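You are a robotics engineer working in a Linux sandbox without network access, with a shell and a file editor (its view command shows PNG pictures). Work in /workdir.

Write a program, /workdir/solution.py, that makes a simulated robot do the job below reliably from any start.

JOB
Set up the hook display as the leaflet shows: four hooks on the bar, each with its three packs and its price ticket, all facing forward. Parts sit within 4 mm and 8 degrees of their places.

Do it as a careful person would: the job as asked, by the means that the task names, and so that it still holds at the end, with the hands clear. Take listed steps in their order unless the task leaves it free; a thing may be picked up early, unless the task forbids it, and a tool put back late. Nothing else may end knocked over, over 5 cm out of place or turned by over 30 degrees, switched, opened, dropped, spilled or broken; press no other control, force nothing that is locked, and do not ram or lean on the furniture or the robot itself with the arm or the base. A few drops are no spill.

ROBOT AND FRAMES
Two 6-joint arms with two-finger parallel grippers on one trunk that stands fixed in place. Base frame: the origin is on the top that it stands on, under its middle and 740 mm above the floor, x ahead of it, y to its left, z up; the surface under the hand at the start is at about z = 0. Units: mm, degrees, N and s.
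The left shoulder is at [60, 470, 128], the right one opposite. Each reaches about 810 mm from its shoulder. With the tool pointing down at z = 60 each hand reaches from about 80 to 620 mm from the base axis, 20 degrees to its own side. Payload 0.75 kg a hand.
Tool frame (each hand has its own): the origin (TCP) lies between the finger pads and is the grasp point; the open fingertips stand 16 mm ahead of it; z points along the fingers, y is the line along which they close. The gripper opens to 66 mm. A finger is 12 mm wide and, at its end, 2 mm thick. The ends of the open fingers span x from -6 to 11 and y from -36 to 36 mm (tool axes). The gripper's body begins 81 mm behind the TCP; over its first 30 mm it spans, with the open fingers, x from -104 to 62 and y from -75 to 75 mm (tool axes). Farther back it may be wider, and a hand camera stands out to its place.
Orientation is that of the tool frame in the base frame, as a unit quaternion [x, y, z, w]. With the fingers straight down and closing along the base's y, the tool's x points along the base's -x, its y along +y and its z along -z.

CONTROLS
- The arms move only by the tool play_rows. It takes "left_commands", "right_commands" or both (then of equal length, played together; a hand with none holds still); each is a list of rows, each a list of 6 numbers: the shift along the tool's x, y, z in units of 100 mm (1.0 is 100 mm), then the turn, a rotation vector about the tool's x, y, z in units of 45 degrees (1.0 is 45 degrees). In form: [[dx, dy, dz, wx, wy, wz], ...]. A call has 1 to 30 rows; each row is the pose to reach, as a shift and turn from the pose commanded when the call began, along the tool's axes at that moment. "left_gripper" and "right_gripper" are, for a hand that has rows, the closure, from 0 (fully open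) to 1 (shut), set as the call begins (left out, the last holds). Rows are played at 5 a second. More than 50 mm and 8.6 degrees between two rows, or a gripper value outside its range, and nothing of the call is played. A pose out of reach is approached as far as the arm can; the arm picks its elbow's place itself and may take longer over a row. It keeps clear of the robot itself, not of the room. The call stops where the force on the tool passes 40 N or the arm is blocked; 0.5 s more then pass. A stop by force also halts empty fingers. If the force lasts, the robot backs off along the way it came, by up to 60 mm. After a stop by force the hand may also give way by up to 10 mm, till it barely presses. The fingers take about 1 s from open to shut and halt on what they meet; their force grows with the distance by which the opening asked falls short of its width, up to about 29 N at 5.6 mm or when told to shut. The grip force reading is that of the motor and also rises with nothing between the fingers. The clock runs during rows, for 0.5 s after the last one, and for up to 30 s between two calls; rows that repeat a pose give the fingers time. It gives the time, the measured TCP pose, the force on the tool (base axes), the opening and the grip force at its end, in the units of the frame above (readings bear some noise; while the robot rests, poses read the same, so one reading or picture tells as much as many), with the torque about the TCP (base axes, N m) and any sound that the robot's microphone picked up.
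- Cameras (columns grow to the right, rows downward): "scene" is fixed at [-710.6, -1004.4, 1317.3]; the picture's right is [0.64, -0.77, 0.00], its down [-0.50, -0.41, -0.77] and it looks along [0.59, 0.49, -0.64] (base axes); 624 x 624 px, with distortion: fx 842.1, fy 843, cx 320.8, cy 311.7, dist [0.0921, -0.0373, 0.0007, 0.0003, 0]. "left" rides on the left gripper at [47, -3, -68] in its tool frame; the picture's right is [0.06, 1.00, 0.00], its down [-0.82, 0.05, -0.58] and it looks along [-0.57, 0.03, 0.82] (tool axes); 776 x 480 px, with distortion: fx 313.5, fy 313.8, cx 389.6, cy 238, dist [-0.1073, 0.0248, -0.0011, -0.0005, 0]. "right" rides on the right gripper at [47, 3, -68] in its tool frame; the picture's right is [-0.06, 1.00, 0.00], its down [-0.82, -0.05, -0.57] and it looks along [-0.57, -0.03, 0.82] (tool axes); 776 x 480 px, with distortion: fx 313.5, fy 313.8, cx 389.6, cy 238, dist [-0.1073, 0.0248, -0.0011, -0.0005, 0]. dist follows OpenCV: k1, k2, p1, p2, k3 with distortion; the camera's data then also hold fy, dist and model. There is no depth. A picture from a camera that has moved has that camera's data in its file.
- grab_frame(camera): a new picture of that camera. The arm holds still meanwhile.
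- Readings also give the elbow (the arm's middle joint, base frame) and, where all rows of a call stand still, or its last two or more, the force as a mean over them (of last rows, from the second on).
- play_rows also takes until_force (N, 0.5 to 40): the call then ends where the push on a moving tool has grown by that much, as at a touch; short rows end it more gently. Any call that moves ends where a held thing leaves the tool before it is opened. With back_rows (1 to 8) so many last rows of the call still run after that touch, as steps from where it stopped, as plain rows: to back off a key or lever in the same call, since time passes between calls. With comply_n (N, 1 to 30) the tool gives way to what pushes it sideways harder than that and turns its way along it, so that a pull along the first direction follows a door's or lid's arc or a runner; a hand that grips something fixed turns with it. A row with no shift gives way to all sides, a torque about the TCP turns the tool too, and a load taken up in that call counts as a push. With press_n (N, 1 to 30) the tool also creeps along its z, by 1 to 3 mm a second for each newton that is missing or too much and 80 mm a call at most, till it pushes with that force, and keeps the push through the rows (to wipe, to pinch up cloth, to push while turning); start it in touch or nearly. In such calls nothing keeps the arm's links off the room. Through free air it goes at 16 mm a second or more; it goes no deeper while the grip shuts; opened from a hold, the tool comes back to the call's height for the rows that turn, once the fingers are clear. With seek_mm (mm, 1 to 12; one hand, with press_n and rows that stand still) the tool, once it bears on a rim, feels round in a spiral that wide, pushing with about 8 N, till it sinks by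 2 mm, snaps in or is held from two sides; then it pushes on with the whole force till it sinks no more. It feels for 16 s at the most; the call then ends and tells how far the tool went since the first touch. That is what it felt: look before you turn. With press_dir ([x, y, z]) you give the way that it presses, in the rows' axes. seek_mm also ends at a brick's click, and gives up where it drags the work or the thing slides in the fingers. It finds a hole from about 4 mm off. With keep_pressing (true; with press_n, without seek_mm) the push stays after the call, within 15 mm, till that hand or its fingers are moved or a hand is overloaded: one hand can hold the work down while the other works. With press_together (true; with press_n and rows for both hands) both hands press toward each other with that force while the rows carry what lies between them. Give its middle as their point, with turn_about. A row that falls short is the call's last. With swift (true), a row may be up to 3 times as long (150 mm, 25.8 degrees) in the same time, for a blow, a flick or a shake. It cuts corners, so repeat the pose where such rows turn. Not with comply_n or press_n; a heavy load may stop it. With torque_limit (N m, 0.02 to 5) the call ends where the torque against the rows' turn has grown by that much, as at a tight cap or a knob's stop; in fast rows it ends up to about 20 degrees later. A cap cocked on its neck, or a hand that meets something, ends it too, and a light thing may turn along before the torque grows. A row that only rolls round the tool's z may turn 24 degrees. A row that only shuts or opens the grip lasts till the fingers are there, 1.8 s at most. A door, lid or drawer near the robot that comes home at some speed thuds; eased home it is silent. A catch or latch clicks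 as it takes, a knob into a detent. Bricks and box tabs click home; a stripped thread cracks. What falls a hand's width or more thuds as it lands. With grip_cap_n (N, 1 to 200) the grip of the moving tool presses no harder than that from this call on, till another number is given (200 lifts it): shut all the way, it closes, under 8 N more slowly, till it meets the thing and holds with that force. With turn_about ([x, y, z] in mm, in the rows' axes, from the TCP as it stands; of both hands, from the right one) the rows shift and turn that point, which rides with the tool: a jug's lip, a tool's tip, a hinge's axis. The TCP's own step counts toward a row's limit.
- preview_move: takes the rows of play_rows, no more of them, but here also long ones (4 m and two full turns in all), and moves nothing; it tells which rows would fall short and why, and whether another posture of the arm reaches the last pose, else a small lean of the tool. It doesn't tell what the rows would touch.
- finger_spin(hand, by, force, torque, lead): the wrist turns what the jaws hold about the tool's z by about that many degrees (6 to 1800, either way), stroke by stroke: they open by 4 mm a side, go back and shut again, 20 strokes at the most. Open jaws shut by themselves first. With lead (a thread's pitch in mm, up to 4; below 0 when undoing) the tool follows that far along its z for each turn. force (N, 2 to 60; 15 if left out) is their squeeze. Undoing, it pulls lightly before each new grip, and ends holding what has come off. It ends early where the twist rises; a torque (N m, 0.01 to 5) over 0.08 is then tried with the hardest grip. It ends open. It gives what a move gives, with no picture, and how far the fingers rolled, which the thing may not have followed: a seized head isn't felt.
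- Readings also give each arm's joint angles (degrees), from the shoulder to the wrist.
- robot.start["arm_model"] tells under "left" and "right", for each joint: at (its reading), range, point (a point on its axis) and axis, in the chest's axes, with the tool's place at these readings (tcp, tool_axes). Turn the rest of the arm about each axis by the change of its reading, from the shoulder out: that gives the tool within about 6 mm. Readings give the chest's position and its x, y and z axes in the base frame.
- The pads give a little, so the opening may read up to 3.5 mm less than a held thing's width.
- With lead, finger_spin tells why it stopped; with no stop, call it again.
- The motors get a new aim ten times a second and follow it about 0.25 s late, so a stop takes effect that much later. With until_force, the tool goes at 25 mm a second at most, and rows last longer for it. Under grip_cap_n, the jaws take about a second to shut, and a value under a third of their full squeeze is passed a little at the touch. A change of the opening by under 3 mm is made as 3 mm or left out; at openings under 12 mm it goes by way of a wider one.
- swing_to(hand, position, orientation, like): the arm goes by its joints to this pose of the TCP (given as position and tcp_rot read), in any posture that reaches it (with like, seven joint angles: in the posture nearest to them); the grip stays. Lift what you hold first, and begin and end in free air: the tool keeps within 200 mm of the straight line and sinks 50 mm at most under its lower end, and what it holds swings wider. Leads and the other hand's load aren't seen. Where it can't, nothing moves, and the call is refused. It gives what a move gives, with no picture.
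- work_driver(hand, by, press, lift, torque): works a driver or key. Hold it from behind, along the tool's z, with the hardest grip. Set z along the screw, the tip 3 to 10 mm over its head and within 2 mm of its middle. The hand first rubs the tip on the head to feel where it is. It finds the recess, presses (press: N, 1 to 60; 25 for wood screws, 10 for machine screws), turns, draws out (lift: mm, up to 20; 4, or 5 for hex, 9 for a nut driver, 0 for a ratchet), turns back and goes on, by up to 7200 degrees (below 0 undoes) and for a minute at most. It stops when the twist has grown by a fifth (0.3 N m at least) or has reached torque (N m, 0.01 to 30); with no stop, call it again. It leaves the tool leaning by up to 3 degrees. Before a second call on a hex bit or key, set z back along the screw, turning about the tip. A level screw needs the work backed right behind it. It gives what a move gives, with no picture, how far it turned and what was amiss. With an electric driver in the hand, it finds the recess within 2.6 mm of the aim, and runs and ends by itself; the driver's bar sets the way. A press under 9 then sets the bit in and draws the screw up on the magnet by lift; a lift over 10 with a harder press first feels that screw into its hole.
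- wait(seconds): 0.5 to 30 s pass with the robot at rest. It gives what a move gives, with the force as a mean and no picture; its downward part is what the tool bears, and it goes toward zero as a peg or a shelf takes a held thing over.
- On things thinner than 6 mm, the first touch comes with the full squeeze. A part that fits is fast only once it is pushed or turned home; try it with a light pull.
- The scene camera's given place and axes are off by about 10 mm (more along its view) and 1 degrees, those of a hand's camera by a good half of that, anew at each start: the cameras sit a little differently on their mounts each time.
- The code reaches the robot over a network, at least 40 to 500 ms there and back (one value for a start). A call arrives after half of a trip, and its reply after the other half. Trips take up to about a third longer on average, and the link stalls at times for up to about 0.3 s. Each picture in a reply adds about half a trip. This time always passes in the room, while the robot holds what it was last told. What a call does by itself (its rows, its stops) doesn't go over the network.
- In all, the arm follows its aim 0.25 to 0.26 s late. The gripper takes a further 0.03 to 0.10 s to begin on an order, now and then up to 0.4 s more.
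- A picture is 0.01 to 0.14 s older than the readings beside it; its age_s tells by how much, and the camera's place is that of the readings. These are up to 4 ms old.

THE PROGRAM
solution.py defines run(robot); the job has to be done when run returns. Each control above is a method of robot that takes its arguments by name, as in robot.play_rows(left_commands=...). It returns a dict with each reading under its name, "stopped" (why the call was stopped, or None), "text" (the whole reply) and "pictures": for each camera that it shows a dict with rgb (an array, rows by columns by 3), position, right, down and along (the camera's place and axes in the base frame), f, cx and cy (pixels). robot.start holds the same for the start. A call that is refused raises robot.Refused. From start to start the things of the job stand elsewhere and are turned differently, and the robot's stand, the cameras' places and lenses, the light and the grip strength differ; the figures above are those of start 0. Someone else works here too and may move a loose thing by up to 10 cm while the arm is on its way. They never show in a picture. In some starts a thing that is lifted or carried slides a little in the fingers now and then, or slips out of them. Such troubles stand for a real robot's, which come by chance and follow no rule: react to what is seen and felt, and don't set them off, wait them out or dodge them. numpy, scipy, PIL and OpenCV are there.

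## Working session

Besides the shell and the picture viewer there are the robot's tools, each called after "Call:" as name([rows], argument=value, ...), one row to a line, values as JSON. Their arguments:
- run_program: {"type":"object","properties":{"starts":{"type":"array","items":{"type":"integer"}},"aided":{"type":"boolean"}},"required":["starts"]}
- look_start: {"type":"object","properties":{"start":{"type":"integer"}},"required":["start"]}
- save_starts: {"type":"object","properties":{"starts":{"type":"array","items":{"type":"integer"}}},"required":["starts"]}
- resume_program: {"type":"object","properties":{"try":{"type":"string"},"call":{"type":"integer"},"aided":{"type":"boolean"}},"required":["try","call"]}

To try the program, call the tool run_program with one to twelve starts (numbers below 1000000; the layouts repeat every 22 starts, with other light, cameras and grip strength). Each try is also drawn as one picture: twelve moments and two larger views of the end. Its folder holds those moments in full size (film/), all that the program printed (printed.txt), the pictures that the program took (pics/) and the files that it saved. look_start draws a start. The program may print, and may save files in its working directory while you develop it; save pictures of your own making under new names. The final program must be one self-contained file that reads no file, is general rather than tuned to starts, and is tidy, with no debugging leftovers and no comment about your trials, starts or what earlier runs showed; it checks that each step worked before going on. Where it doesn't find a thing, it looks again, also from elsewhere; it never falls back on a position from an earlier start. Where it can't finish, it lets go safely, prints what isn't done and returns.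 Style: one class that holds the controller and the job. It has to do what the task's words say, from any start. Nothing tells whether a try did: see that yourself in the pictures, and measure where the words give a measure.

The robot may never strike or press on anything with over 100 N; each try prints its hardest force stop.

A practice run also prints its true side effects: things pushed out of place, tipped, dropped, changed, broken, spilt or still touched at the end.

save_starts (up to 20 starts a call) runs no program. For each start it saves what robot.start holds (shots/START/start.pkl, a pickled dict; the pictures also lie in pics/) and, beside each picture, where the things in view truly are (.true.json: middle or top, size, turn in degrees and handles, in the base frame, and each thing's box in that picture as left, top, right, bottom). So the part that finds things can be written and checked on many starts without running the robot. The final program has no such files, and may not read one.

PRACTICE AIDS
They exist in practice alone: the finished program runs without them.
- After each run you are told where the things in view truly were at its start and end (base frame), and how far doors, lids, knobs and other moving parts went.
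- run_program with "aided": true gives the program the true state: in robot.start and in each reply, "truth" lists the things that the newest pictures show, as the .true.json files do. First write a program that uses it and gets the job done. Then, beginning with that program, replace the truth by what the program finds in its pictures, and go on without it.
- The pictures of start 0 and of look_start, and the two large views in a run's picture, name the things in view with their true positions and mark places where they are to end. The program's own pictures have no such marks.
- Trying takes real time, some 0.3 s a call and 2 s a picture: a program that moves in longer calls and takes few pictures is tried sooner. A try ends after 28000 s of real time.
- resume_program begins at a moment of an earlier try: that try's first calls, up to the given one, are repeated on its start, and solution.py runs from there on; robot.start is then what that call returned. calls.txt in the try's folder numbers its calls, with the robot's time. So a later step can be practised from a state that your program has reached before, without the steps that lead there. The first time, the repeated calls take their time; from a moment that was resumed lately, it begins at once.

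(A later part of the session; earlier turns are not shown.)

Call:
run_program(starts=[178,179,180,181,182,183,184,185,186,187,188,189])

```text
start 178: the program ran to its end; ended at 1584 s after 837 calls; force stops 0; side effects: none; picture: runs/057_start178/film.png
truly, at the start (base frame, mm): display hook middle [236.0, 391.0, 23.0], turned 110.0 degrees; green price ticket middle [412.0, -428.0, 27.0], turned -90.0 degrees; scourer pack middle [228.0, -84.0, 52.0], turned -132.0 degrees; scourer pack middle [173.0, 71.0, 52.0], turned 144.0 degrees; scourer pack middle [156.0, -113.0, 52.0], turned -72.0 degrees; display hook middle [632.0, 121.0, 23.0], turned 26.0 degrees; blue price ticket middle [412.0, -332.0, 27.0], turned -90.0 degrees; rim block pack middle [339.0, 345.0, 62.0], turned -117.0 degrees; rim block pack middle [268.0, 23.0, 62.0], turned 168.0 degrees; rim block pack middle [403.0, 296.0, 62.0], turned -116.0 degrees; display hook middle [389.0, -23.0, 23.0], turned -132.0 degrees; red price ticket middle [468.0, -428.0, 27.0], turned -90.0 degrees; lint sheet pack middle [336.0, -483.0, 67.0], turned 67.0 degrees; lint sheet pack middle [201.0, 153.0, 67.0], turned 164.0 degrees; lint sheet pack middle [590.0, 267.0, 67.0], turned -105.0 degrees; yellow price ticket middle [468.0, -332.0, 27.0], turned -90.0 degrees
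truly, at the end (base frame, mm): display hook middle [384.0, -149.0, 196.0], turned -90.0 degrees; green price ticket middle [433.0, 118.0, 232.0], turned -89.0 degrees; scourer pack middle [409.0, 118.0, 147.0], turned -90.0 degrees; scourer pack middle [382.0, 118.0, 147.0], turned -90.0 degrees; scourer pack middle [354.0, 118.0, 147.0], turned -90.0 degrees; display hook middle [384.0, -60.0, 196.0], turned -90.0 degrees; blue price ticket middle [434.0, 30.0, 232.0], turned -89.0 degrees; rim block pack middle [381.0, 30.0, 137.0], turned -90.0 degrees; rim block pack middle [410.0, 30.0, 137.0], turned -90.0 degrees; rim block pack middle [353.0, 30.0, 137.0], turned -90.0 degrees; display hook middle [384.0, 30.0, 196.0], turned -90.0 degrees; red price ticket middle [433.0, -60.0, 232.0], turned -91.0 degrees; lint sheet pack middle [409.0, -60.0, 132.0], turned -90.0 degrees; lint sheet pack middle [382.0, -60.0, 132.0], turned -90.0 degrees; lint sheet pack middle [354.0, -60.0, 132.0], turned -90.0 degrees; display hook middle [384.0, 118.0, 196.0], turned -90.0 degrees
Setback: a hook is not where it was.
Setback: a yellow pack slipped out of the right hand.
Setback: a red pack slipped out of the left hand.
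Setback: a red pack slipped out of the right hand.
The display is set up.

start 179: the program ran to its end; ended at 1909 s after 819 calls; force stops 0; side effects: none; picture: runs/057_start179/film.png
truly, at the start (base frame, mm): display hook middle [379.0, 354.0, 23.0], turned -91.0 degrees; green price ticket middle [412.0, -428.0, 27.0], turned -90.0 degrees; scourer pack middle [306.0, -495.0, 52.0], turned 29.0 degrees; scourer pack middle [190.0, 389.0, 52.0], turned -71.0 degrees; scourer pack middle [253.0, -213.0, 52.0], turned -99.0 degrees; display hook middle [627.0, 407.0, 23.0], turned 156.0 degrees; blue price ticket middle [412.0, -332.0, 27.0], turned -90.0 degrees; rim block pack middle [639.0, 96.0, 62.0], turned -24.0 degrees; rim block pack middle [298.0, -110.0, 62.0], turned 27.0 degrees; rim block pack middle [574.0, 294.0, 62.0], turned -131.0 degrees; display hook middle [423.0, 166.0, 23.0], turned -116.0 degrees; red price ticket middle [468.0, -428.0, 27.0], turned -90.0 degrees; lint sheet pack middle [357.0, -91.0, 67.0], turned -80.0 degrees; lint sheet pack middle [196.0, 528.0, 67.0], turned -141.0 degrees; lint sheet pack middle [254.0, 453.0, 67.0], turned -10.0 degrees; display hook middle [291.0, 68.0, 23.0], turned 176.0 degrees
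truly, at the end (base frame, mm): display hook middle [384.0, 121.0, 196.0], turned -90.0 degrees; green price ticket middle [434.0, 121.0, 232.0], turned -90.0 degrees; scourer pack middle [381.0, 121.0, 147.0], turned -90.0 degrees; scourer pack middle [355.0, 121.0, 147.0], turned -90.0 degrees; scourer pack middle [411.0, 121.0, 147.0], turned -90.0 degrees; display hook middle [384.0, 31.0, 196.0], turned -90.0 degrees; blue price ticket middle [433.0, 31.0, 232.0], turned -91.0 degrees; rim block pack middle [410.0, 31.0, 137.0], turned -90.0 degrees; rim block pack middle [380.0, 31.0, 137.0], turned -90.0 degrees; rim block pack middle [354.0, 31.0, 137.0], turned -90.0 degrees; display hook middle [423.0, 166.0, 23.0], turned -116.0 degrees; red price ticket middle [468.0, -428.0, 27.0], turned -90.0 degrees; lint sheet pack middle [205.0, -96.0, 67.0], turned -101.0 degrees; lint sheet pack middle [196.0, 528.0, 67.0], turned -141.0 degrees; lint sheet pack middle [254.0, 453.0, 67.0], turned -10.0 degrees; display hook middle [384.0, -150.0, 196.0], turned -90.0 degrees
Not done: hook 3, red pack 1, red pack 2, red pack 3, red ticket.

start 180: the program ran to its end; ended at 1492 s after 791 calls; force stops 0; side effects: none; picture: runs/057_start180/film.png
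truly, at the start (base frame, mm): display hook middle [429.0, 436.0, 23.0], turned 68.0 degrees; green price ticket middle [362.0, -478.0, 27.0], turned -90.0 degrees; scourer pack middle [317.0, -372.0, 52.0], turned -114.0 degrees; scourer pack middle [263.0, 303.0, 52.0], turned 105.0 degrees; scourer pack middle [215.0, -72.0, 52.0], turned -27.0 degrees; display hook middle [445.0, 343.0, 23.0], turned 79.0 degrees; blue price ticket middle [362.0, -382.0, 27.0], turned -90.0 degrees; rim block pack middle [315.0, -110.0, 62.0], turned -111.0 degrees; rim block pack middle [236.0, -609.0, 62.0], turned 103.0 degrees; rim block pack middle [204.0, 381.0, 62.0], turned -30.0 degrees; display hook middle [522.0, 241.0, 15.0], turned 78.0 degrees; red price ticket middle [418.0, -478.0, 27.0], turned -90.0 degrees; lint sheet pack middle [312.0, -193.0, 67.0], turned 122.0 degrees; lint sheet pack middle [184.0, 252.0, 67.0], turned 84.0 degrees; lint sheet pack middle [80.0, 253.0, 67.0], turned 121.0 degrees; display hook middle [596.0, -88.0, 23.0], turned 158.0 degrees
truly, at the end (base frame, mm): display hook middle [334.0, 70.0, 196.0], turned -90.0 degrees; green price ticket middle [383.0, 71.0, 232.0], turned -89.0 degrees; scourer pack middle [303.0, 70.0, 147.0], turned -90.0 degrees; scourer pack middle [360.0, 70.0, 147.0], turned -90.0 degrees; scourer pack middle [332.0, 70.0, 147.0], turned -90.0 degrees; display hook middle [334.0, -199.0, 196.0], turned -90.0 degrees; blue price ticket middle [383.0, -19.0, 232.0], turned -91.0 degrees; rim block pack middle [360.0, -19.0, 137.0], turned -90.0 degrees; rim block pack middle [304.0, -19.0, 137.0], turned -90.0 degrees; rim block pack middle [332.0, -19.0, 137.0], turned -90.0 degrees; display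 hook middle [334.0, -19.0, 196.0], turned -90.0 degrees; red price ticket middle [383.0, -110.0, 232.0], turned -91.0 degrees; lint sheet pack middle [361.0, -110.0, 132.0], turned -90.0 degrees; lint sheet pack middle [332.0, -110.0, 132.0], turned -90.0 degrees; lint sheet pack middle [304.0, -110.0, 132.0], turned -90.0 degrees; display hook middle [334.0, -110.0, 196.0], turned -90.0 degrees
The display is set up.

start 181: the program ran to its end; ended at 1360 s after 716 calls; force stops 0; side effects: none; picture: runs/057_start181/film.png
truly, at the start (base frame, mm): display hook middle [247.0, 404.0, 23.0], turned -88.0 degrees; green price ticket middle [412.0, -528.0, 27.0], turned -90.0 degrees; scourer pack middle [224.0, -148.0, 52.0], turned -170.0 degrees; scourer pack middle [118.0, -44.0, 52.0], turned -22.0 degrees; scourer pack middle [284.0, -594.0, 52.0], turned -10.0 degrees; display hook middle [393.0, 335.0, 23.0], turned 50.0 degrees; blue price ticket middle [412.0, -432.0, 27.0], turned -90.0 degrees; rim block pack middle [357.0, -69.0, 62.0], turned -13.0 degrees; rim block pack middle [395.0, -192.0, 62.0], turned -170.0 degrees; rim block pack middle [268.0, -29.0, 62.0], turned 86.0 degrees; display hook middle [319.0, 36.0, 23.0], turned -173.0 degrees; red price ticket middle [468.0, -528.0, 27.0], turned -90.0 degrees; lint sheet pack middle [226.0, -534.0, 67.0], turned -1.0 degrees; lint sheet pack middle [511.0, 264.0, 67.0], turned 80.0 degrees; lint sheet pack middle [328.0, 204.0, 67.0], turned -85.0 degrees; display hook middle [633.0, 442.0, 23.0], turned 134.0 degrees
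truly, at the end (base frame, mm): display hook middle [384.0, 19.0, 196.0], turned -90.0 degrees; green price ticket middle [432.0, 19.0, 232.0], turned -90.0 degrees; scourer pack middle [355.0, 19.0, 147.0], turned -90.0 degrees; scourer pack middle [382.0, 19.0, 147.0], turned -90.0 degrees; scourer pack middle [409.0, 19.0, 147.0], turned -90.0 degrees; display hook middle [384.0, -160.0, 196.0], turned -90.0 degrees; blue price ticket middle [433.0, -70.0, 232.0], turned -90.0 degrees; rim block pack middle [382.0, -70.0, 137.0], turned -90.0 degrees; rim block pack middle [355.0, -70.0, 137.0], turned -90.0 degrees; rim block pack middle [410.0, -70.0, 137.0], turned -90.0 degrees; display hook middle [384.0, -249.0, 196.0], turned -90.0 degrees; red price ticket middle [433.0, -159.0, 232.0], turned -90.0 degrees; lint sheet pack middle [410.0, -160.0, 132.0], turned -90.0 degrees; lint sheet pack middle [354.0, -160.0, 132.0], turned -90.0 degrees; lint sheet pack middle [383.0, -160.0, 132.0], turned -90.0 degrees; display hook middle [384.0, -70.0, 196.0], turned -90.0 degrees
Setback: a blue pack slipped out of the right hand.
The display is set up.

start 182: the program ran to its end; ended at 1409 s after 732 calls; force stops 0; side effects: none; picture: runs/057_start182/film.png
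truly, at the start (base frame, mm): display hook middle [516.0, 462.0, 23.0], turned 149.0 degrees; green price ticket middle [362.0, -478.0, 27.0], turned -90.0 degrees; scourer pack middle [279.0, -442.0, 52.0], turned 153.0 degrees; scourer pack middle [305.0, 64.0, 52.0], turned 78.0 degrees; scourer pack middle [339.0, -35.0, 52.0], turned 60.0 degrees; display hook middle [166.0, 69.0, 23.0], turned -35.0 degrees; blue price ticket middle [362.0, -382.0, 27.0], turned -90.0 degrees; rim block pack middle [190.0, -50.0, 62.0], turned -87.0 degrees; rim block pack middle [486.0, -130.0, 62.0], turned -76.0 degrees; rim block pack middle [246.0, 249.0, 62.0], turned 44.0 degrees; display hook middle [542.0, 14.0, 23.0], turned 100.0 degrees; red price ticket middle [418.0, -478.0, 27.0], turned -90.0 degrees; lint sheet pack middle [374.0, -306.0, 67.0], turned 149.0 degrees; lint sheet pack middle [107.0, 271.0, 67.0], turned -72.0 degrees; lint sheet pack middle [358.0, 381.0, 67.0], turned -83.0 degrees; display hook middle [582.0, 157.0, 23.0], turned 177.0 degrees
truly, at the end (base frame, mm): display hook middle [334.0, -110.0, 196.0], turned -90.0 degrees; green price ticket middle [384.0, 69.0, 232.0], turned -90.0 degrees; scourer pack middle [304.0, 69.0, 147.0], turned -90.0 degrees; scourer pack middle [331.0, 70.0, 147.0], turned -90.0 degrees; scourer pack middle [360.0, 69.0, 147.0], turned -90.0 degrees; display hook middle [334.0, -199.0, 196.0], turned -90.0 degrees; blue price ticket middle [384.0, -20.0, 232.0], turned -90.0 degrees; rim block pack middle [305.0, -20.0, 137.0], turned -90.0 degrees; rim block pack middle [360.0, -20.0, 137.0], turned -90.0 degrees; rim block pack middle [332.0, -20.0, 137.0], turned -90.0 degrees; display hook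 middle [334.0, -20.0, 196.0], turned -90.0 degrees; red price ticket middle [383.0, -110.0, 232.0], turned -91.0 degrees; lint sheet pack middle [360.0, -110.0, 132.0], turned -90.0 degrees; lint sheet pack middle [332.0, -110.0, 132.0], turned -90.0 degrees; lint sheet pack middle [304.0, -110.0, 132.0], turned -90.0 degrees; display hook middle [334.0, 69.0, 196.0], turned -90.0 degrees
Setback: a hook is not where it was.
The display is set up.

start 183: the program ran to its end; ended at 1390 s after 709 calls; force stops 0; side effects: none; picture: runs/057_start183/film.png
truly, at the start (base frame, mm): display hook middle [43.0, 175.0, 23.0], turned -90.0 degrees; green price ticket middle [412.0, -528.0, 27.0], turned -90.0 degrees; scourer pack middle [504.0, -515.0, 52.0], turned -90.0 degrees; scourer pack middle [120.0, 344.0, 52.0], turned -28.0 degrees; scourer pack middle [515.0, -280.0, 52.0], turned -178.0 degrees; display hook middle [324.0, -41.0, 23.0], turned -11.0 degrees; blue price ticket middle [412.0, -432.0, 27.0], turned -90.0 degrees; rim block pack middle [619.0, 62.0, 62.0], turned 175.0 degrees; rim block pack middle [573.0, -163.0, 62.0], turned -63.0 degrees; rim block pack middle [342.0, 347.0, 62.0], turned 31.0 degrees; display hook middle [528.0, 58.0, 23.0], turned -155.0 degrees; red price ticket middle [468.0, -528.0, 27.0], turned -90.0 degrees; lint sheet pack middle [226.0, -411.0, 67.0], turned 74.0 degrees; lint sheet pack middle [225.0, 100.0, 67.0], turned 93.0 degrees; lint sheet pack middle [357.0, 413.0, 67.0], turned -55.0 degrees; display hook middle [301.0, 183.0, 23.0], turned -30.0 degrees
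truly, at the end (base frame, mm): display hook middle [384.0, 18.0, 196.0], turned -90.0 degrees; green price ticket middle [433.0, 18.0, 232.0], turned -90.0 degrees; scourer pack middle [382.0, 18.0, 147.0], turned -90.0 degrees; scourer pack middle [355.0, 18.0, 147.0], turned -90.0 degrees; scourer pack middle [410.0, 18.0, 147.0], turned -90.0 degrees; display hook middle [384.0, -159.0, 196.0], turned -90.0 degrees; blue price ticket middle [433.0, -70.0, 232.0], turned -90.0 degrees; rim block pack middle [409.0, -70.0, 137.0], turned -90.0 degrees; rim block pack middle [382.0, -70.0, 137.0], turned -90.0 degrees; rim block pack middle [354.0, -70.0, 137.0], turned -90.0 degrees; display hook middle [384.0, -250.0, 196.0], turned -90.0 degrees; red price ticket middle [433.0, -158.0, 232.0], turned -91.0 degrees; lint sheet pack middle [410.0, -159.0, 132.0], turned -90.0 degrees; lint sheet pack middle [354.0, -159.0, 132.0], turned -90.0 degrees; lint sheet pack middle [382.0, -159.0, 132.0], turned -90.0 degrees; display hook middle [384.0, -70.0, 196.0], turned -90.0 degrees
The display is set up.

start 184: the program ran to its end; ended at 1740 s after 799 calls; force stops 0; side effects: none; picture: runs/057_start184/film.png
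truly, at the start (base frame, mm): display hook middle [594.0, 228.0, 23.0], turned 1.0 degrees; green price ticket middle [412.0, -328.0, 27.0], turned -90.0 degrees; scourer pack middle [106.0, -343.0, 52.0], turned 173.0 degrees; scourer pack middle [142.0, 97.0, 52.0], turned 139.0 degrees; scourer pack middle [207.0, -175.0, 52.0], turned -2.0 degrees; display hook middle [651.0, 487.0, 23.0], turned 152.0 degrees; blue price ticket middle [412.0, -232.0, 27.0], turned -90.0 degrees; rim block pack middle [139.0, 302.0, 62.0], turned -90.0 degrees; rim block pack middle [322.0, -48.0, 62.0], turned 138.0 degrees; rim block pack middle [289.0, 135.0, 62.0], turned -76.0 degrees; display hook middle [347.0, 415.0, 23.0], turned 172.0 degrees; red price ticket middle [468.0, -328.0, 27.0], turned -90.0 degrees; lint sheet pack middle [150.0, -75.0, 67.0], turned 13.0 degrees; lint sheet pack middle [358.0, 117.0, 67.0], turned -166.0 degrees; display hook middle [316.0, 586.0, 23.0], turned -65.0 degrees; yellow price ticket middle [468.0, -232.0, 27.0], turned -90.0 degrees
truly, at the end (base frame, mm): display hook middle [384.0, -49.0, 196.0], turned -90.0 degrees; green price ticket middle [433.0, 219.0, 232.0], turned -89.0 degrees; scourer pack middle [382.0, 220.0, 147.0], turned -89.0 degrees; scourer pack middle [411.0, 220.0, 147.0], turned -90.0 degrees; scourer pack middle [355.0, 220.0, 147.0], turned -90.0 degrees; display hook middle [384.0, 41.0, 196.0], turned -90.0 degrees; blue price ticket middle [433.0, 130.0, 232.0], turned -89.0 degrees; rim block pack middle [412.0, 131.0, 137.0], turned -90.0 degrees; rim block pack middle [356.0, 131.0, 137.0], turned -90.0 degrees; rim block pack middle [383.0, 131.0, 137.0], turned -90.0 degrees; display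 hook middle [384.0, 220.0, 196.0], turned -90.0 degrees; red price ticket middle [433.0, 41.0, 232.0], turned -90.0 degrees; lint sheet pack middle [354.0, 41.0, 132.0], turned -90.0 degrees; lint sheet pack middle [383.0, 41.0, 132.0], turned -90.0 degrees; lint sheet pack middle [411.0, 41.0, 132.0], turned -90.0 degrees; display hook middle [384.0, 131.0, 196.0], turned -90.0 degrees
Setback: a blue pack slid in the left hand.
Setback: a blue pack slipped out of the left hand.
Setback: a red pack slid in the left hand.
The display is set up.

start 185: the program ran to its end; ended at 1815 s after 883 calls; force stops 1, the hardest at 51 N; side effects: none; picture: runs/057_start185/film.png
truly, at the start (base frame, mm): display hook middle [608.0, 502.0, 23.0], turned 105.0 degrees; green price ticket middle [412.0, -428.0, 27.0], turned -90.0 degrees; scourer pack middle [363.0, -513.0, 52.0], turned -156.0 degrees; scourer pack middle [221.0, 221.0, 52.0], turned -54.0 degrees; scourer pack middle [224.0, -376.0, 52.0], turned 79.0 degrees; display hook middle [426.0, 516.0, 23.0], turned 113.0 degrees; blue price ticket middle [412.0, -332.0, 27.0], turned -90.0 degrees; rim block pack middle [577.0, 404.0, 62.0], turned 7.0 degrees; rim block pack middle [392.0, -88.0, 62.0], turned 140.0 degrees; rim block pack middle [285.0, 296.0, 62.0], turned -27.0 degrees; display hook middle [668.0, 208.0, 23.0], turned 33.0 degrees; red price ticket middle [468.0, -428.0, 27.0], turned -90.0 degrees; lint sheet pack middle [245.0, -536.0, 67.0], turned 167.0 degrees; lint sheet pack middle [62.0, 278.0, 67.0], turned 23.0 degrees; lint sheet pack middle [302.0, 105.0, 67.0], turned -81.0 degrees; yellow price ticket middle [468.0, -332.0, 27.0], turned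 -90.0 degrees
truly, at the end (base frame, mm): display hook middle [384.0, -150.0, 196.0], turned -90.0 degrees; green price ticket middle [433.0, 119.0, 232.0], turned -90.0 degrees; scourer pack middle [384.0, 120.0, 147.0], turned -90.0 degrees; scourer pack middle [410.0, 120.0, 147.0], turned -90.0 degrees; scourer pack middle [353.0, 120.0, 147.0], turned -90.0 degrees; display hook middle [384.0, 120.0, 196.0], turned -90.0 degrees; blue price ticket middle [433.0, 28.0, 232.0], turned -90.0 degrees; rim block pack middle [355.0, 28.0, 137.0], turned -90.0 degrees; rim block pack middle [382.0, 28.0, 137.0], turned -90.0 degrees; rim block pack middle [411.0, 28.0, 137.0], turned -90.0 degrees; display hook middle [384.0, 29.0, 196.0], turned -90.0 degrees; red price ticket middle [433.0, -59.0, 232.0], turned -91.0 degrees; lint sheet pack middle [410.0, -60.0, 132.0], turned -90.0 degrees; lint sheet pack middle [355.0, -60.0, 132.0], turned -90.0 degrees; lint sheet pack middle [382.0, -60.0, 132.0], turned -90.0 degrees; display hook middle [384.0, -60.0, 196.0], turned -90.0 degrees
Setback: a hook does not show clearly.
Setback: a hook is not where it was.
Setback: a hook is not where it was.
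Setback: the left arm was stopped.
The display is set up.

start 186: the program ran to its end; ended at 1658 s after 789 calls; force stops 0; side effects: none; picture: runs/057_start186/film.png
truly, at the start (base frame, mm): display hook middle [191.0, 504.0, 23.0], turned -144.0 degrees; green price ticket middle [412.0, -328.0, 27.0], turned -90.0 degrees; scourer pack middle [89.0, -218.0, 52.0], turned -26.0 degrees; scourer pack middle [374.0, 515.0, 52.0], turned 35.0 degrees; scourer pack middle [314.0, -39.0, 52.0], turned -16.0 degrees; display hook middle [516.0, 467.0, 23.0], turned -22.0 degrees; blue price ticket middle [412.0, -232.0, 27.0], turned -90.0 degrees; rim block pack middle [331.0, 417.0, 62.0], turned 172.0 degrees; rim block pack middle [389.0, 59.0, 62.0], turned -70.0 degrees; rim block pack middle [522.0, 663.0, 62.0], turned 149.0 degrees; display hook middle [345.0, 637.0, 23.0], turned -115.0 degrees; red price ticket middle [468.0, -328.0, 27.0], turned -90.0 degrees; lint sheet pack middle [149.0, 12.0, 67.0], turned 101.0 degrees; lint sheet pack middle [243.0, 132.0, 67.0], turned -160.0 degrees; lint sheet pack middle [551.0, 294.0, 67.0], turned 52.0 degrees; display hook middle [562.0, 182.0, 23.0], turned -49.0 degrees
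truly, at the end (base frame, mm): display hook middle [384.0, 128.0, 196.0], turned -90.0 degrees; green price ticket middle [433.0, 219.0, 232.0], turned -89.0 degrees; scourer pack middle [355.0, 220.0, 147.0], turned -90.0 degrees; scourer pack middle [384.0, 220.0, 147.0], turned -90.0 degrees; scourer pack middle [410.0, 220.0, 147.0], turned -90.0 degrees; display hook middle [384.0, 41.0, 196.0], turned -90.0 degrees; blue price ticket middle [433.0, 128.0, 232.0], turned -89.0 degrees; rim block pack middle [411.0, 128.0, 137.0], turned -90.0 degrees; rim block pack middle [382.0, 128.0, 137.0], turned -90.0 degrees; rim block pack middle [354.0, 128.0, 137.0], turned -90.0 degrees; display hook middle [384.0, 220.0, 196.0], turned -90.0 degrees; red price ticket middle [434.0, 42.0, 232.0], turned -90.0 degrees; lint sheet pack middle [383.0, 41.0, 132.0], turned -90.0 degrees; lint sheet pack middle [409.0, 41.0, 132.0], turned -90.0 degrees; lint sheet pack middle [355.0, 41.0, 132.0], turned -90.0 degrees; display hook middle [384.0, -50.0, 196.0], turned -90.0 degrees
Setback: a yellow pack slid in the left hand.
Setback: a yellow pack slipped out of the left hand.
Setback: a hook slipped out of the left hand.
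The display is set up.

start 187: the program ran to its end; ended at 1788 s after 915 calls; force stops 0; side effects: none; picture: runs/057_start187/film.png
truly, at the start (base frame, mm): display hook middle [311.0, 441.0, 23.0], turned -171.0 degrees; green price ticket middle [412.0, -428.0, 27.0], turned -90.0 degrees; scourer pack middle [178.0, -397.0, 52.0], turned -92.0 degrees; scourer pack middle [169.0, 214.0, 52.0], turned -12.0 degrees; scourer pack middle [214.0, -57.0, 52.0], turned -155.0 degrees; display hook middle [477.0, 571.0, 23.0], turned 121.0 degrees; blue price ticket middle [412.0, -332.0, 27.0], turned -90.0 degrees; rim block pack middle [321.0, -6.0, 62.0], turned -123.0 degrees; rim block pack middle [308.0, -361.0, 62.0], turned -28.0 degrees; rim block pack middle [278.0, 334.0, 62.0], turned -48.0 degrees; display hook middle [578.0, 144.0, 23.0], turned -50.0 degrees; red price ticket middle [468.0, -428.0, 27.0], turned -90.0 degrees; lint sheet pack middle [331.0, -515.0, 67.0], turned -173.0 degrees; lint sheet pack middle [206.0, 153.0, 67.0], turned -173.0 degrees; lint sheet pack middle [631.0, 467.0, 67.0], turned 170.0 degrees; yellow price ticket middle [468.0, -332.0, 27.0], turned -90.0 degrees
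truly, at the end (base frame, mm): display hook middle [384.0, 30.0, 196.0], turned -90.0 degrees; green price ticket middle [434.0, 119.0, 232.0], turned -90.0 degrees; scourer pack middle [354.0, 120.0, 147.0], turned -90.0 degrees; scourer pack middle [382.0, 120.0, 147.0], turned -90.0 degrees; scourer pack middle [410.0, 120.0, 147.0], turned -90.0 degrees; display hook middle [384.0, -59.0, 196.0], turned -90.0 degrees; blue price ticket middle [433.0, 30.0, 232.0], turned -89.0 degrees; rim block pack middle [382.0, 30.0, 137.0], turned -90.0 degrees; rim block pack middle [353.0, 30.0, 137.0], turned -90.0 degrees; rim block pack middle [409.0, 30.0, 137.0], turned -90.0 degrees; display hook middle [384.0, -149.0, 196.0], turned -90.0 degrees; red price ticket middle [433.0, -59.0, 232.0], turned -91.0 degrees; lint sheet pack middle [410.0, -59.0, 132.0], turned -90.0 degrees; lint sheet pack middle [382.0, -59.0, 132.0], turned -90.0 degrees; lint sheet pack middle [354.0, -59.0, 132.0], turned -90.0 degrees; display hook middle [384.0, 120.0, 196.0], turned -90.0 degrees
Setback: a blue pack slipped out of the right hand.
Setback: the right arm was stopped.
Setback: a yellow pack slipped out of the right hand.
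Setback: a blue pack slipped out of the right hand.
Setback: a green pack slipped out of the right hand.
Setback: the blue ticket cannot be put down as it is held.
The display is set up.

start 188: the program ran to its end; ended at 1336 s after 684 calls; force stops 0; side effects: none; picture: runs/057_start188/film.png
truly, at the start (base frame, mm): display hook middle [314.0, 616.0, 23.0], turned 150.0 degrees; green price ticket middle [412.0, -328.0, 27.0], turned -90.0 degrees; scourer pack middle [361.0, -173.0, 52.0], turned -41.0 degrees; scourer pack middle [340.0, 61.0, 52.0], turned 127.0 degrees; scourer pack middle [183.0, -72.0, 52.0], turned -70.0 degrees; display hook middle [621.0, 313.0, 23.0], turned 89.0 degrees; blue price ticket middle [412.0, -232.0, 27.0], turned -90.0 degrees; rim block pack middle [171.0, 163.0, 62.0], turned -101.0 degrees; rim block pack middle [142.0, -238.0, 62.0], turned -50.0 degrees; rim block pack middle [153.0, 572.0, 62.0], turned -115.0 degrees; display hook middle [189.0, 333.0, 23.0], turned -163.0 degrees; red price ticket middle [468.0, -328.0, 27.0], turned -90.0 degrees; lint sheet pack middle [404.0, -394.0, 67.0], turned 32.0 degrees; lint sheet pack middle [432.0, 496.0, 67.0], turned -157.0 degrees; lint sheet pack middle [425.0, 646.0, 67.0], turned -142.0 degrees; display hook middle [571.0, 87.0, 23.0], turned -74.0 degrees
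truly, at the end (base frame, mm): display hook middle [384.0, 130.0, 196.0], turned -90.0 degrees; green price ticket middle [433.0, 221.0, 232.0], turned -90.0 degrees; scourer pack middle [353.0, 221.0, 147.0], turned -90.0 degrees; scourer pack middle [410.0, 221.0, 147.0], turned -90.0 degrees; scourer pack middle [383.0, 221.0, 147.0], turned -90.0 degrees; display hook middle [384.0, -50.0, 196.0], turned -90.0 degrees; blue price ticket middle [434.0, 130.0, 232.0], turned -89.0 degrees; rim block pack middle [411.0, 130.0, 137.0], turned -90.0 degrees; rim block pack middle [382.0, 130.0, 137.0], turned -90.0 degrees; rim block pack middle [355.0, 131.0, 137.0], turned -90.0 degrees; display hook middle [384.0, 221.0, 196.0], turned -90.0 degrees; red price ticket middle [432.0, 41.0, 232.0], turned -91.0 degrees; lint sheet pack middle [354.0, 41.0, 132.0], turned -90.0 degrees; lint sheet pack middle [410.0, 41.0, 132.0], turned -90.0 degrees; lint sheet pack middle [381.0, 41.0, 132.0], turned -90.0 degrees; display hook middle [384.0, 41.0, 196.0], turned -90.0 degrees
Warning: the left forearm leant on something, up to 5 N.
Warning: the left forearm leant on something, up to 4 N.
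Warning: the left forearm leant on something, up to 4 N.
Setback: the fingers missed a hook.
The display is set up.

start 189: the program ran to its end; ended at 3047 s after 1400 calls; force stops 0; side effects: none; picture: runs/057_start189/film.png
truly, at the start (base frame, mm): display hook middle [378.0, 469.0, 23.0], turned 158.0 degrees; green price ticket middle [412.0, -428.0, 27.0], turned -90.0 degrees; scourer pack middle [332.0, -333.0, 52.0], turned -137.0 degrees; scourer pack middle [354.0, -72.0, 52.0], turned -129.0 degrees; display hook middle [61.0, 325.0, 23.0], turned -98.0 degrees; blue price ticket middle [412.0, -332.0, 27.0], turned -90.0 degrees; rim block pack middle [405.0, 106.0, 62.0], turned -82.0 degrees; rim block pack middle [301.0, 48.0, 62.0], turned 16.0 degrees; rim block pack middle [267.0, 343.0, 62.0], turned 54.0 degrees; display hook middle [260.0, 484.0, 23.0], turned -101.0 degrees; red price ticket middle [468.0, -428.0, 27.0], turned -90.0 degrees; lint sheet pack middle [220.0, -333.0, 67.0], turned -169.0 degrees; lint sheet pack middle [237.0, 111.0, 67.0], turned -164.0 degrees; lint sheet pack middle [461.0, 557.0, 67.0], turned -42.0 degrees; display hook middle [582.0, 331.0, 23.0], turned 18.0 degrees; yellow price ticket middle [468.0, -332.0, 27.0], turned -90.0 degrees
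truly, at the end (base frame, mm): display hook middle [384.0, 29.0, 196.0], turned -90.0 degrees; green price ticket middle [434.0, 121.0, 232.0], turned -89.0 degrees; scourer pack middle [382.0, 121.0, 147.0], turned -90.0 degrees; scourer pack middle [355.0, 121.0, 147.0], turned -90.0 degrees; scourer pack middle [410.0, 121.0, 147.0], turned -90.0 degrees; display hook middle [384.0, -60.0, 196.0], turned -90.0 degrees; blue price ticket middle [433.0, 29.0, 232.0], turned -89.0 degrees; rim block pack middle [409.0, 29.0, 137.0], turned -90.0 degrees; rim block pack middle [354.0, 29.0, 137.0], turned -90.0 degrees; rim block pack middle [382.0, 29.0, 137.0], turned -90.0 degrees; display hook middle [384.0, 121.0, 196.0], turned -90.0 degrees; red price ticket middle [433.0, -60.0, 232.0], turned -92.0 degrees; lint sheet pack middle [410.0, -60.0, 132.0], turned -90.0 degrees; lint sheet pack middle [354.0, -60.0, 132.0], turned -90.0 degrees; lint sheet pack middle [381.0, -60.0, 132.0], turned -90.0 degrees; display hook middle [384.0, -150.0, 196.0], turned -90.0 degrees
Setback: a hook slipped out of the right hand.
Setback: a hook does not show clearly.
Setback: a hook slipped out of the left hand.
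Setback: a hook slid in the left hand.
Setback: a hook does not show clearly.
Setback: a hook slipped out of the right hand.
Setback: a hook does not show clearly.
Setback: a blue pack slipped out of the left hand.
The display is set up.
```

```bash
cd /workdir; cat dev/yel.py; python dev/yel.py runs/057_start180 runs/057_start181 runs/057_start182 runs/057_start183 runs/057_start184; cp tmp/m.jpg tmp/yelA.jpg; python dev/yel.py runs/057_start185 runs/057_start186 runs/057_start187 runs/057_start188 runs/057_start189; cp tmp/m.jpg tmp/yelB.jpg; ls runs/057_start180 runs/057_start180/film
```

```text
# yel.py run... : front views of the yellow column, from the pictures alone (works for unaided runs) -> tmp/m.jpg
import sys,glob,json,cv2,numpy as np
ORG={0:(435,-15),1:(385,35),2:(435,-15),3:(435,-15),4:(385,-65),5:(435,-115),7:(435,-115),11:(435,-15),12:(435,85),13:(435,-15),14:(385,-65),16:(435,-115)}
import re,os
for f in glob.glob('/workdir/runs/0[2-9]*/log.txt'):
    m=re.search(r'ready True \[([^\]]*)\]',open(f).read(600))
    if m:
        x,y,_=map(float,m[1].split()); ORG.setdefault(int(f.split('start')[1].split('/')[0])%22,(round((x-35)/50)*50+35,round((y-35)/50)*50+35))
def sheet(run):
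    ox,oy=ORG[int(run.split('start')[1])%22]; C=[]
    for f in sorted(glob.glob(run+'/pics/*_[lr]*.json'),key=lambda f:int(os.path.basename(f).split('_')[0])):
        if 'true' in f: continue
        p=json.load(open(f)); R=np.array([p['right'],p['down'],p['along']]); e=np.array(p['position'])
        c=np.array([ox-60,oy-135,165.]); l=R@(c-e); d=np.linalg.norm(l)
        if l[2]<60 or abs(l[0]/l[2])>1.15 or not -0.72<l[1]/l[2]<0.3 or d>460: continue
        w=(c-e)/d
        if w[0]<0.12: continue
        r=np.cross(w,[0,0,1]); r/=np.linalg.norm(r); u=np.cross(w,r)
        g=np.stack(np.meshgrid(np.linspace(-55,55,132),np.linspace(-100,70,204)),-1)
        P=(c+g[...,:1]*r+g[...,1:]*u-e)@R.T; q=P[...,:2]/np.maximum(P[...,2:],1); r2=(q**2).sum(-1,keepdims=True)
        q=q*(1+p['dist'][0]*r2+p['dist'][1]*r2**2)*p['f']+[p['cx'],p['cy']]
        im=cv2.remap(cv2.imread(f[:-4]+'png'),q.astype(np.float32),None,cv2.INTER_CUBIC)
        h=cv2.cvtColor(im,cv2.COLOR_BGR2HSV)[70:150,35:97]; y=((abs(h[...,0]-22.)<7)&(h[...,1]>120)).mean()
        n=int(os.path.basename(f).split('_')[0])
        if y>0.12: C.append((n,w[0]/d*min(y,.4),im))
    N=10; lo,hi=C[0][0],C[-1][0]+1; lo=max(lo,hi*0.45); out=[]
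    for k in range(N):
        c=[x for x in C if lo+(hi-lo)*k/N<=x[0]<lo+(hi-lo)*(k+1)/N]
        if c:
            n,_,im=max(c,key=lambda x:x[1]); im=np.clip(255*(im/255.)**.75,0,255).astype(np.uint8); cv2.putText(im,run.split('start')[1]+':'+str(n),(2,12),0,.42,(255,255,0),1); out.append(im)
    return np.hstack(out+[np.zeros_like(out[0])]*(N-len(out)))
cv2.imwrite('/workdir/tmp/m.jpg',np.vstack([sheet(r.rstrip('/')) for r in sys.argv[1:]]),[1,92])
runs/057_start180:
calls.txt
film
film.png
pics
printed.txt
solution.py

runs/057_start180/film:
00_0s.png
01_53s.png
02_89s.png
03_170s.png
04_290s.png
05_363s.png
06_507s.png
07_626s.png
08_868s.png
09_1189s.png
10_1319s.png
11_1492s.png
```

View /workdir/tmp/yelA.jpg

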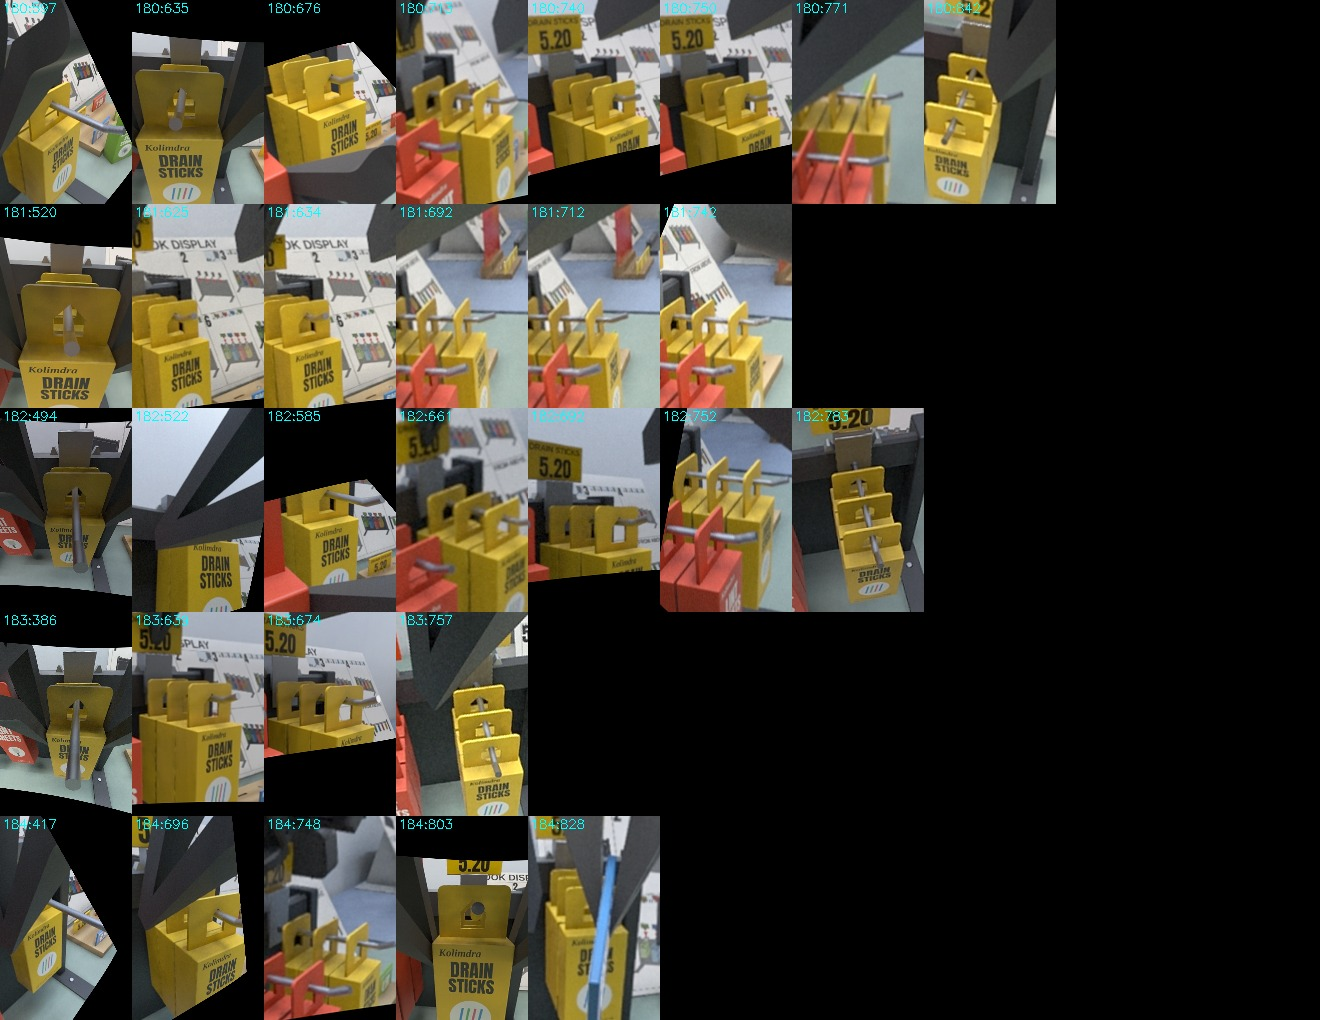

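View /workdir/tmp/yelB.jpg

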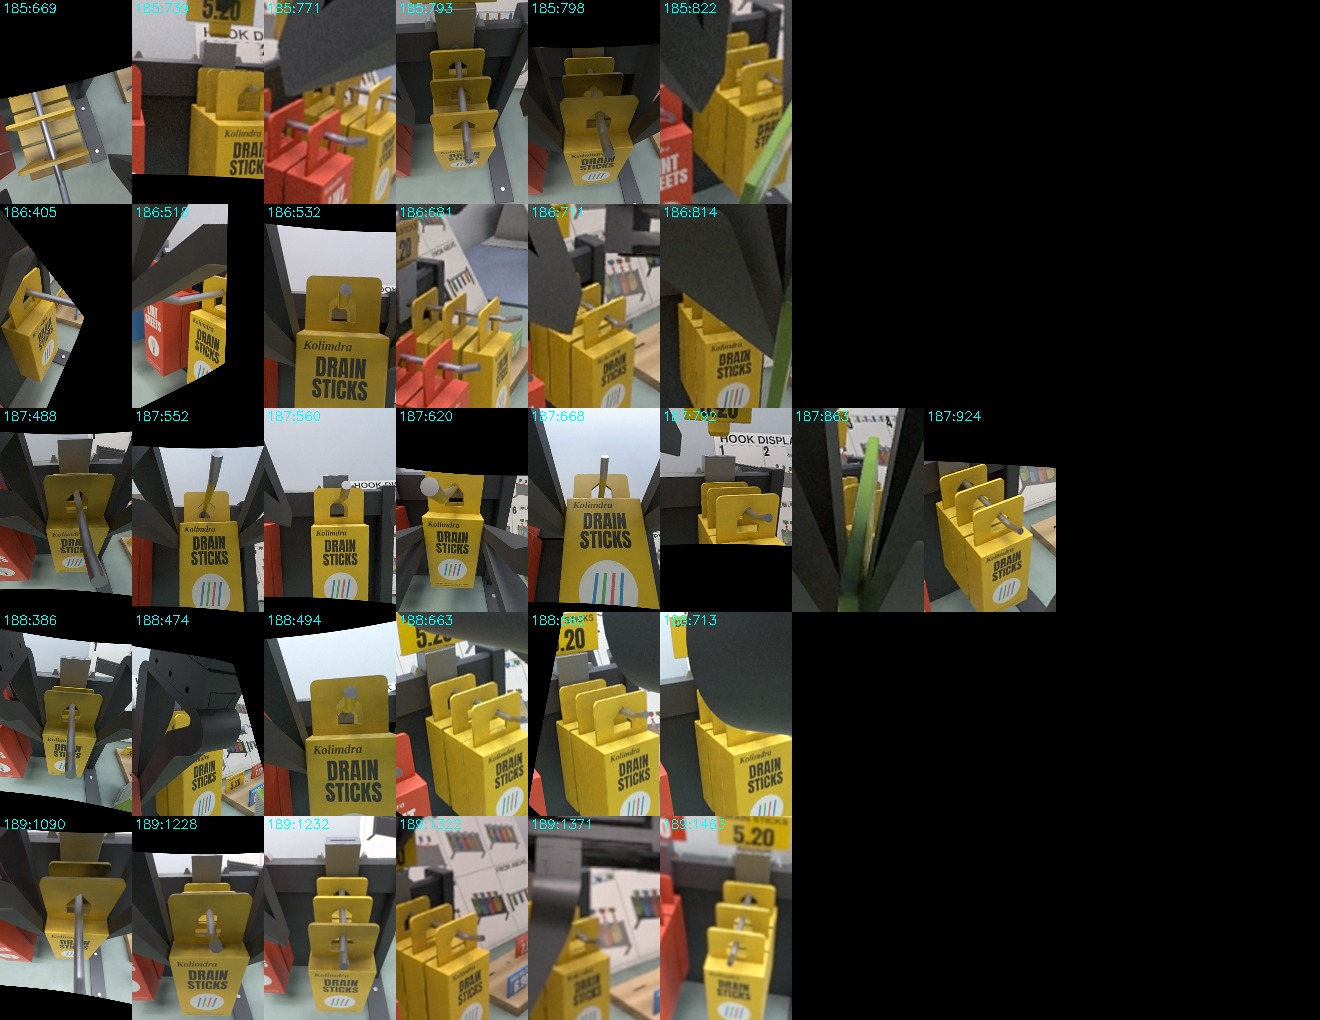

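```bash
cd /workdir; head -5 runs/057_start185/calls.txt; grep -n -i -E "stop|block" runs/057_start185/calls.txt | head -20; echo; grep -n -i -E "stop|block" runs/057_start187/calls.txt | head; echo;  grep -n -i -E "stop|block" runs/057_start188/calls.txt | head; cat dev/tl.py
```

```text
1 1.8 s play_rows
2 4.7 s play_rows
3 4.9 s grab_frame
4 8.1 s play_rows
5 10.2 s play_rows


# tl.py run t0 t1 scale cols [step]: montage of the pictures taken between two robot times -> tmp/m.jpg
import sys,glob,json,cv2,numpy as np,os
r='/workdir/runs/'+sys.argv[1]; t0,t1,sc,cols=float(sys.argv[2]),float(sys.argv[3]),float(sys.argv[4]),int(sys.argv[5]); step=int(sys.argv[6]) if len(sys.argv)>6 else 1
g=[(int(c[0]),float(c[1])) for c in map(str.split,open(r+'/calls.txt')) if c[3]=='grab_frame']
fs=sorted((f for f in glob.glob(r+'/pics/*.png') if not os.path.basename(f).startswith('000')),key=lambda f:int(os.path.basename(f).split('_')[0]))
assert len(fs)==len(g),(len(fs),len(g))
ims=[]
for (c,t),f in [x for x in zip(g,fs) if t0<=x[0][1]<=t1][::step]:
    im=cv2.resize(cv2.imread(f),None,fx=sc,fy=sc,interpolation=cv2.INTER_AREA); im=np.clip(255*(im/255.)**.8,0,255).astype(np.uint8)
    cv2.putText(im,f'{os.path.basename(f)[:-4]} c{c} t{t:.0f}',(4,12),0,.4,(0,255,255),1); ims.append(im)
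print(len(ims))
while len(ims)%cols: ims.append(ims[0]*0)
cv2.imwrite('/workdir/tmp/m.jpg',np.vstack([np.hstack(ims[k:k+cols]) for k in range(0,len(ims),cols)]),[1,88])
```

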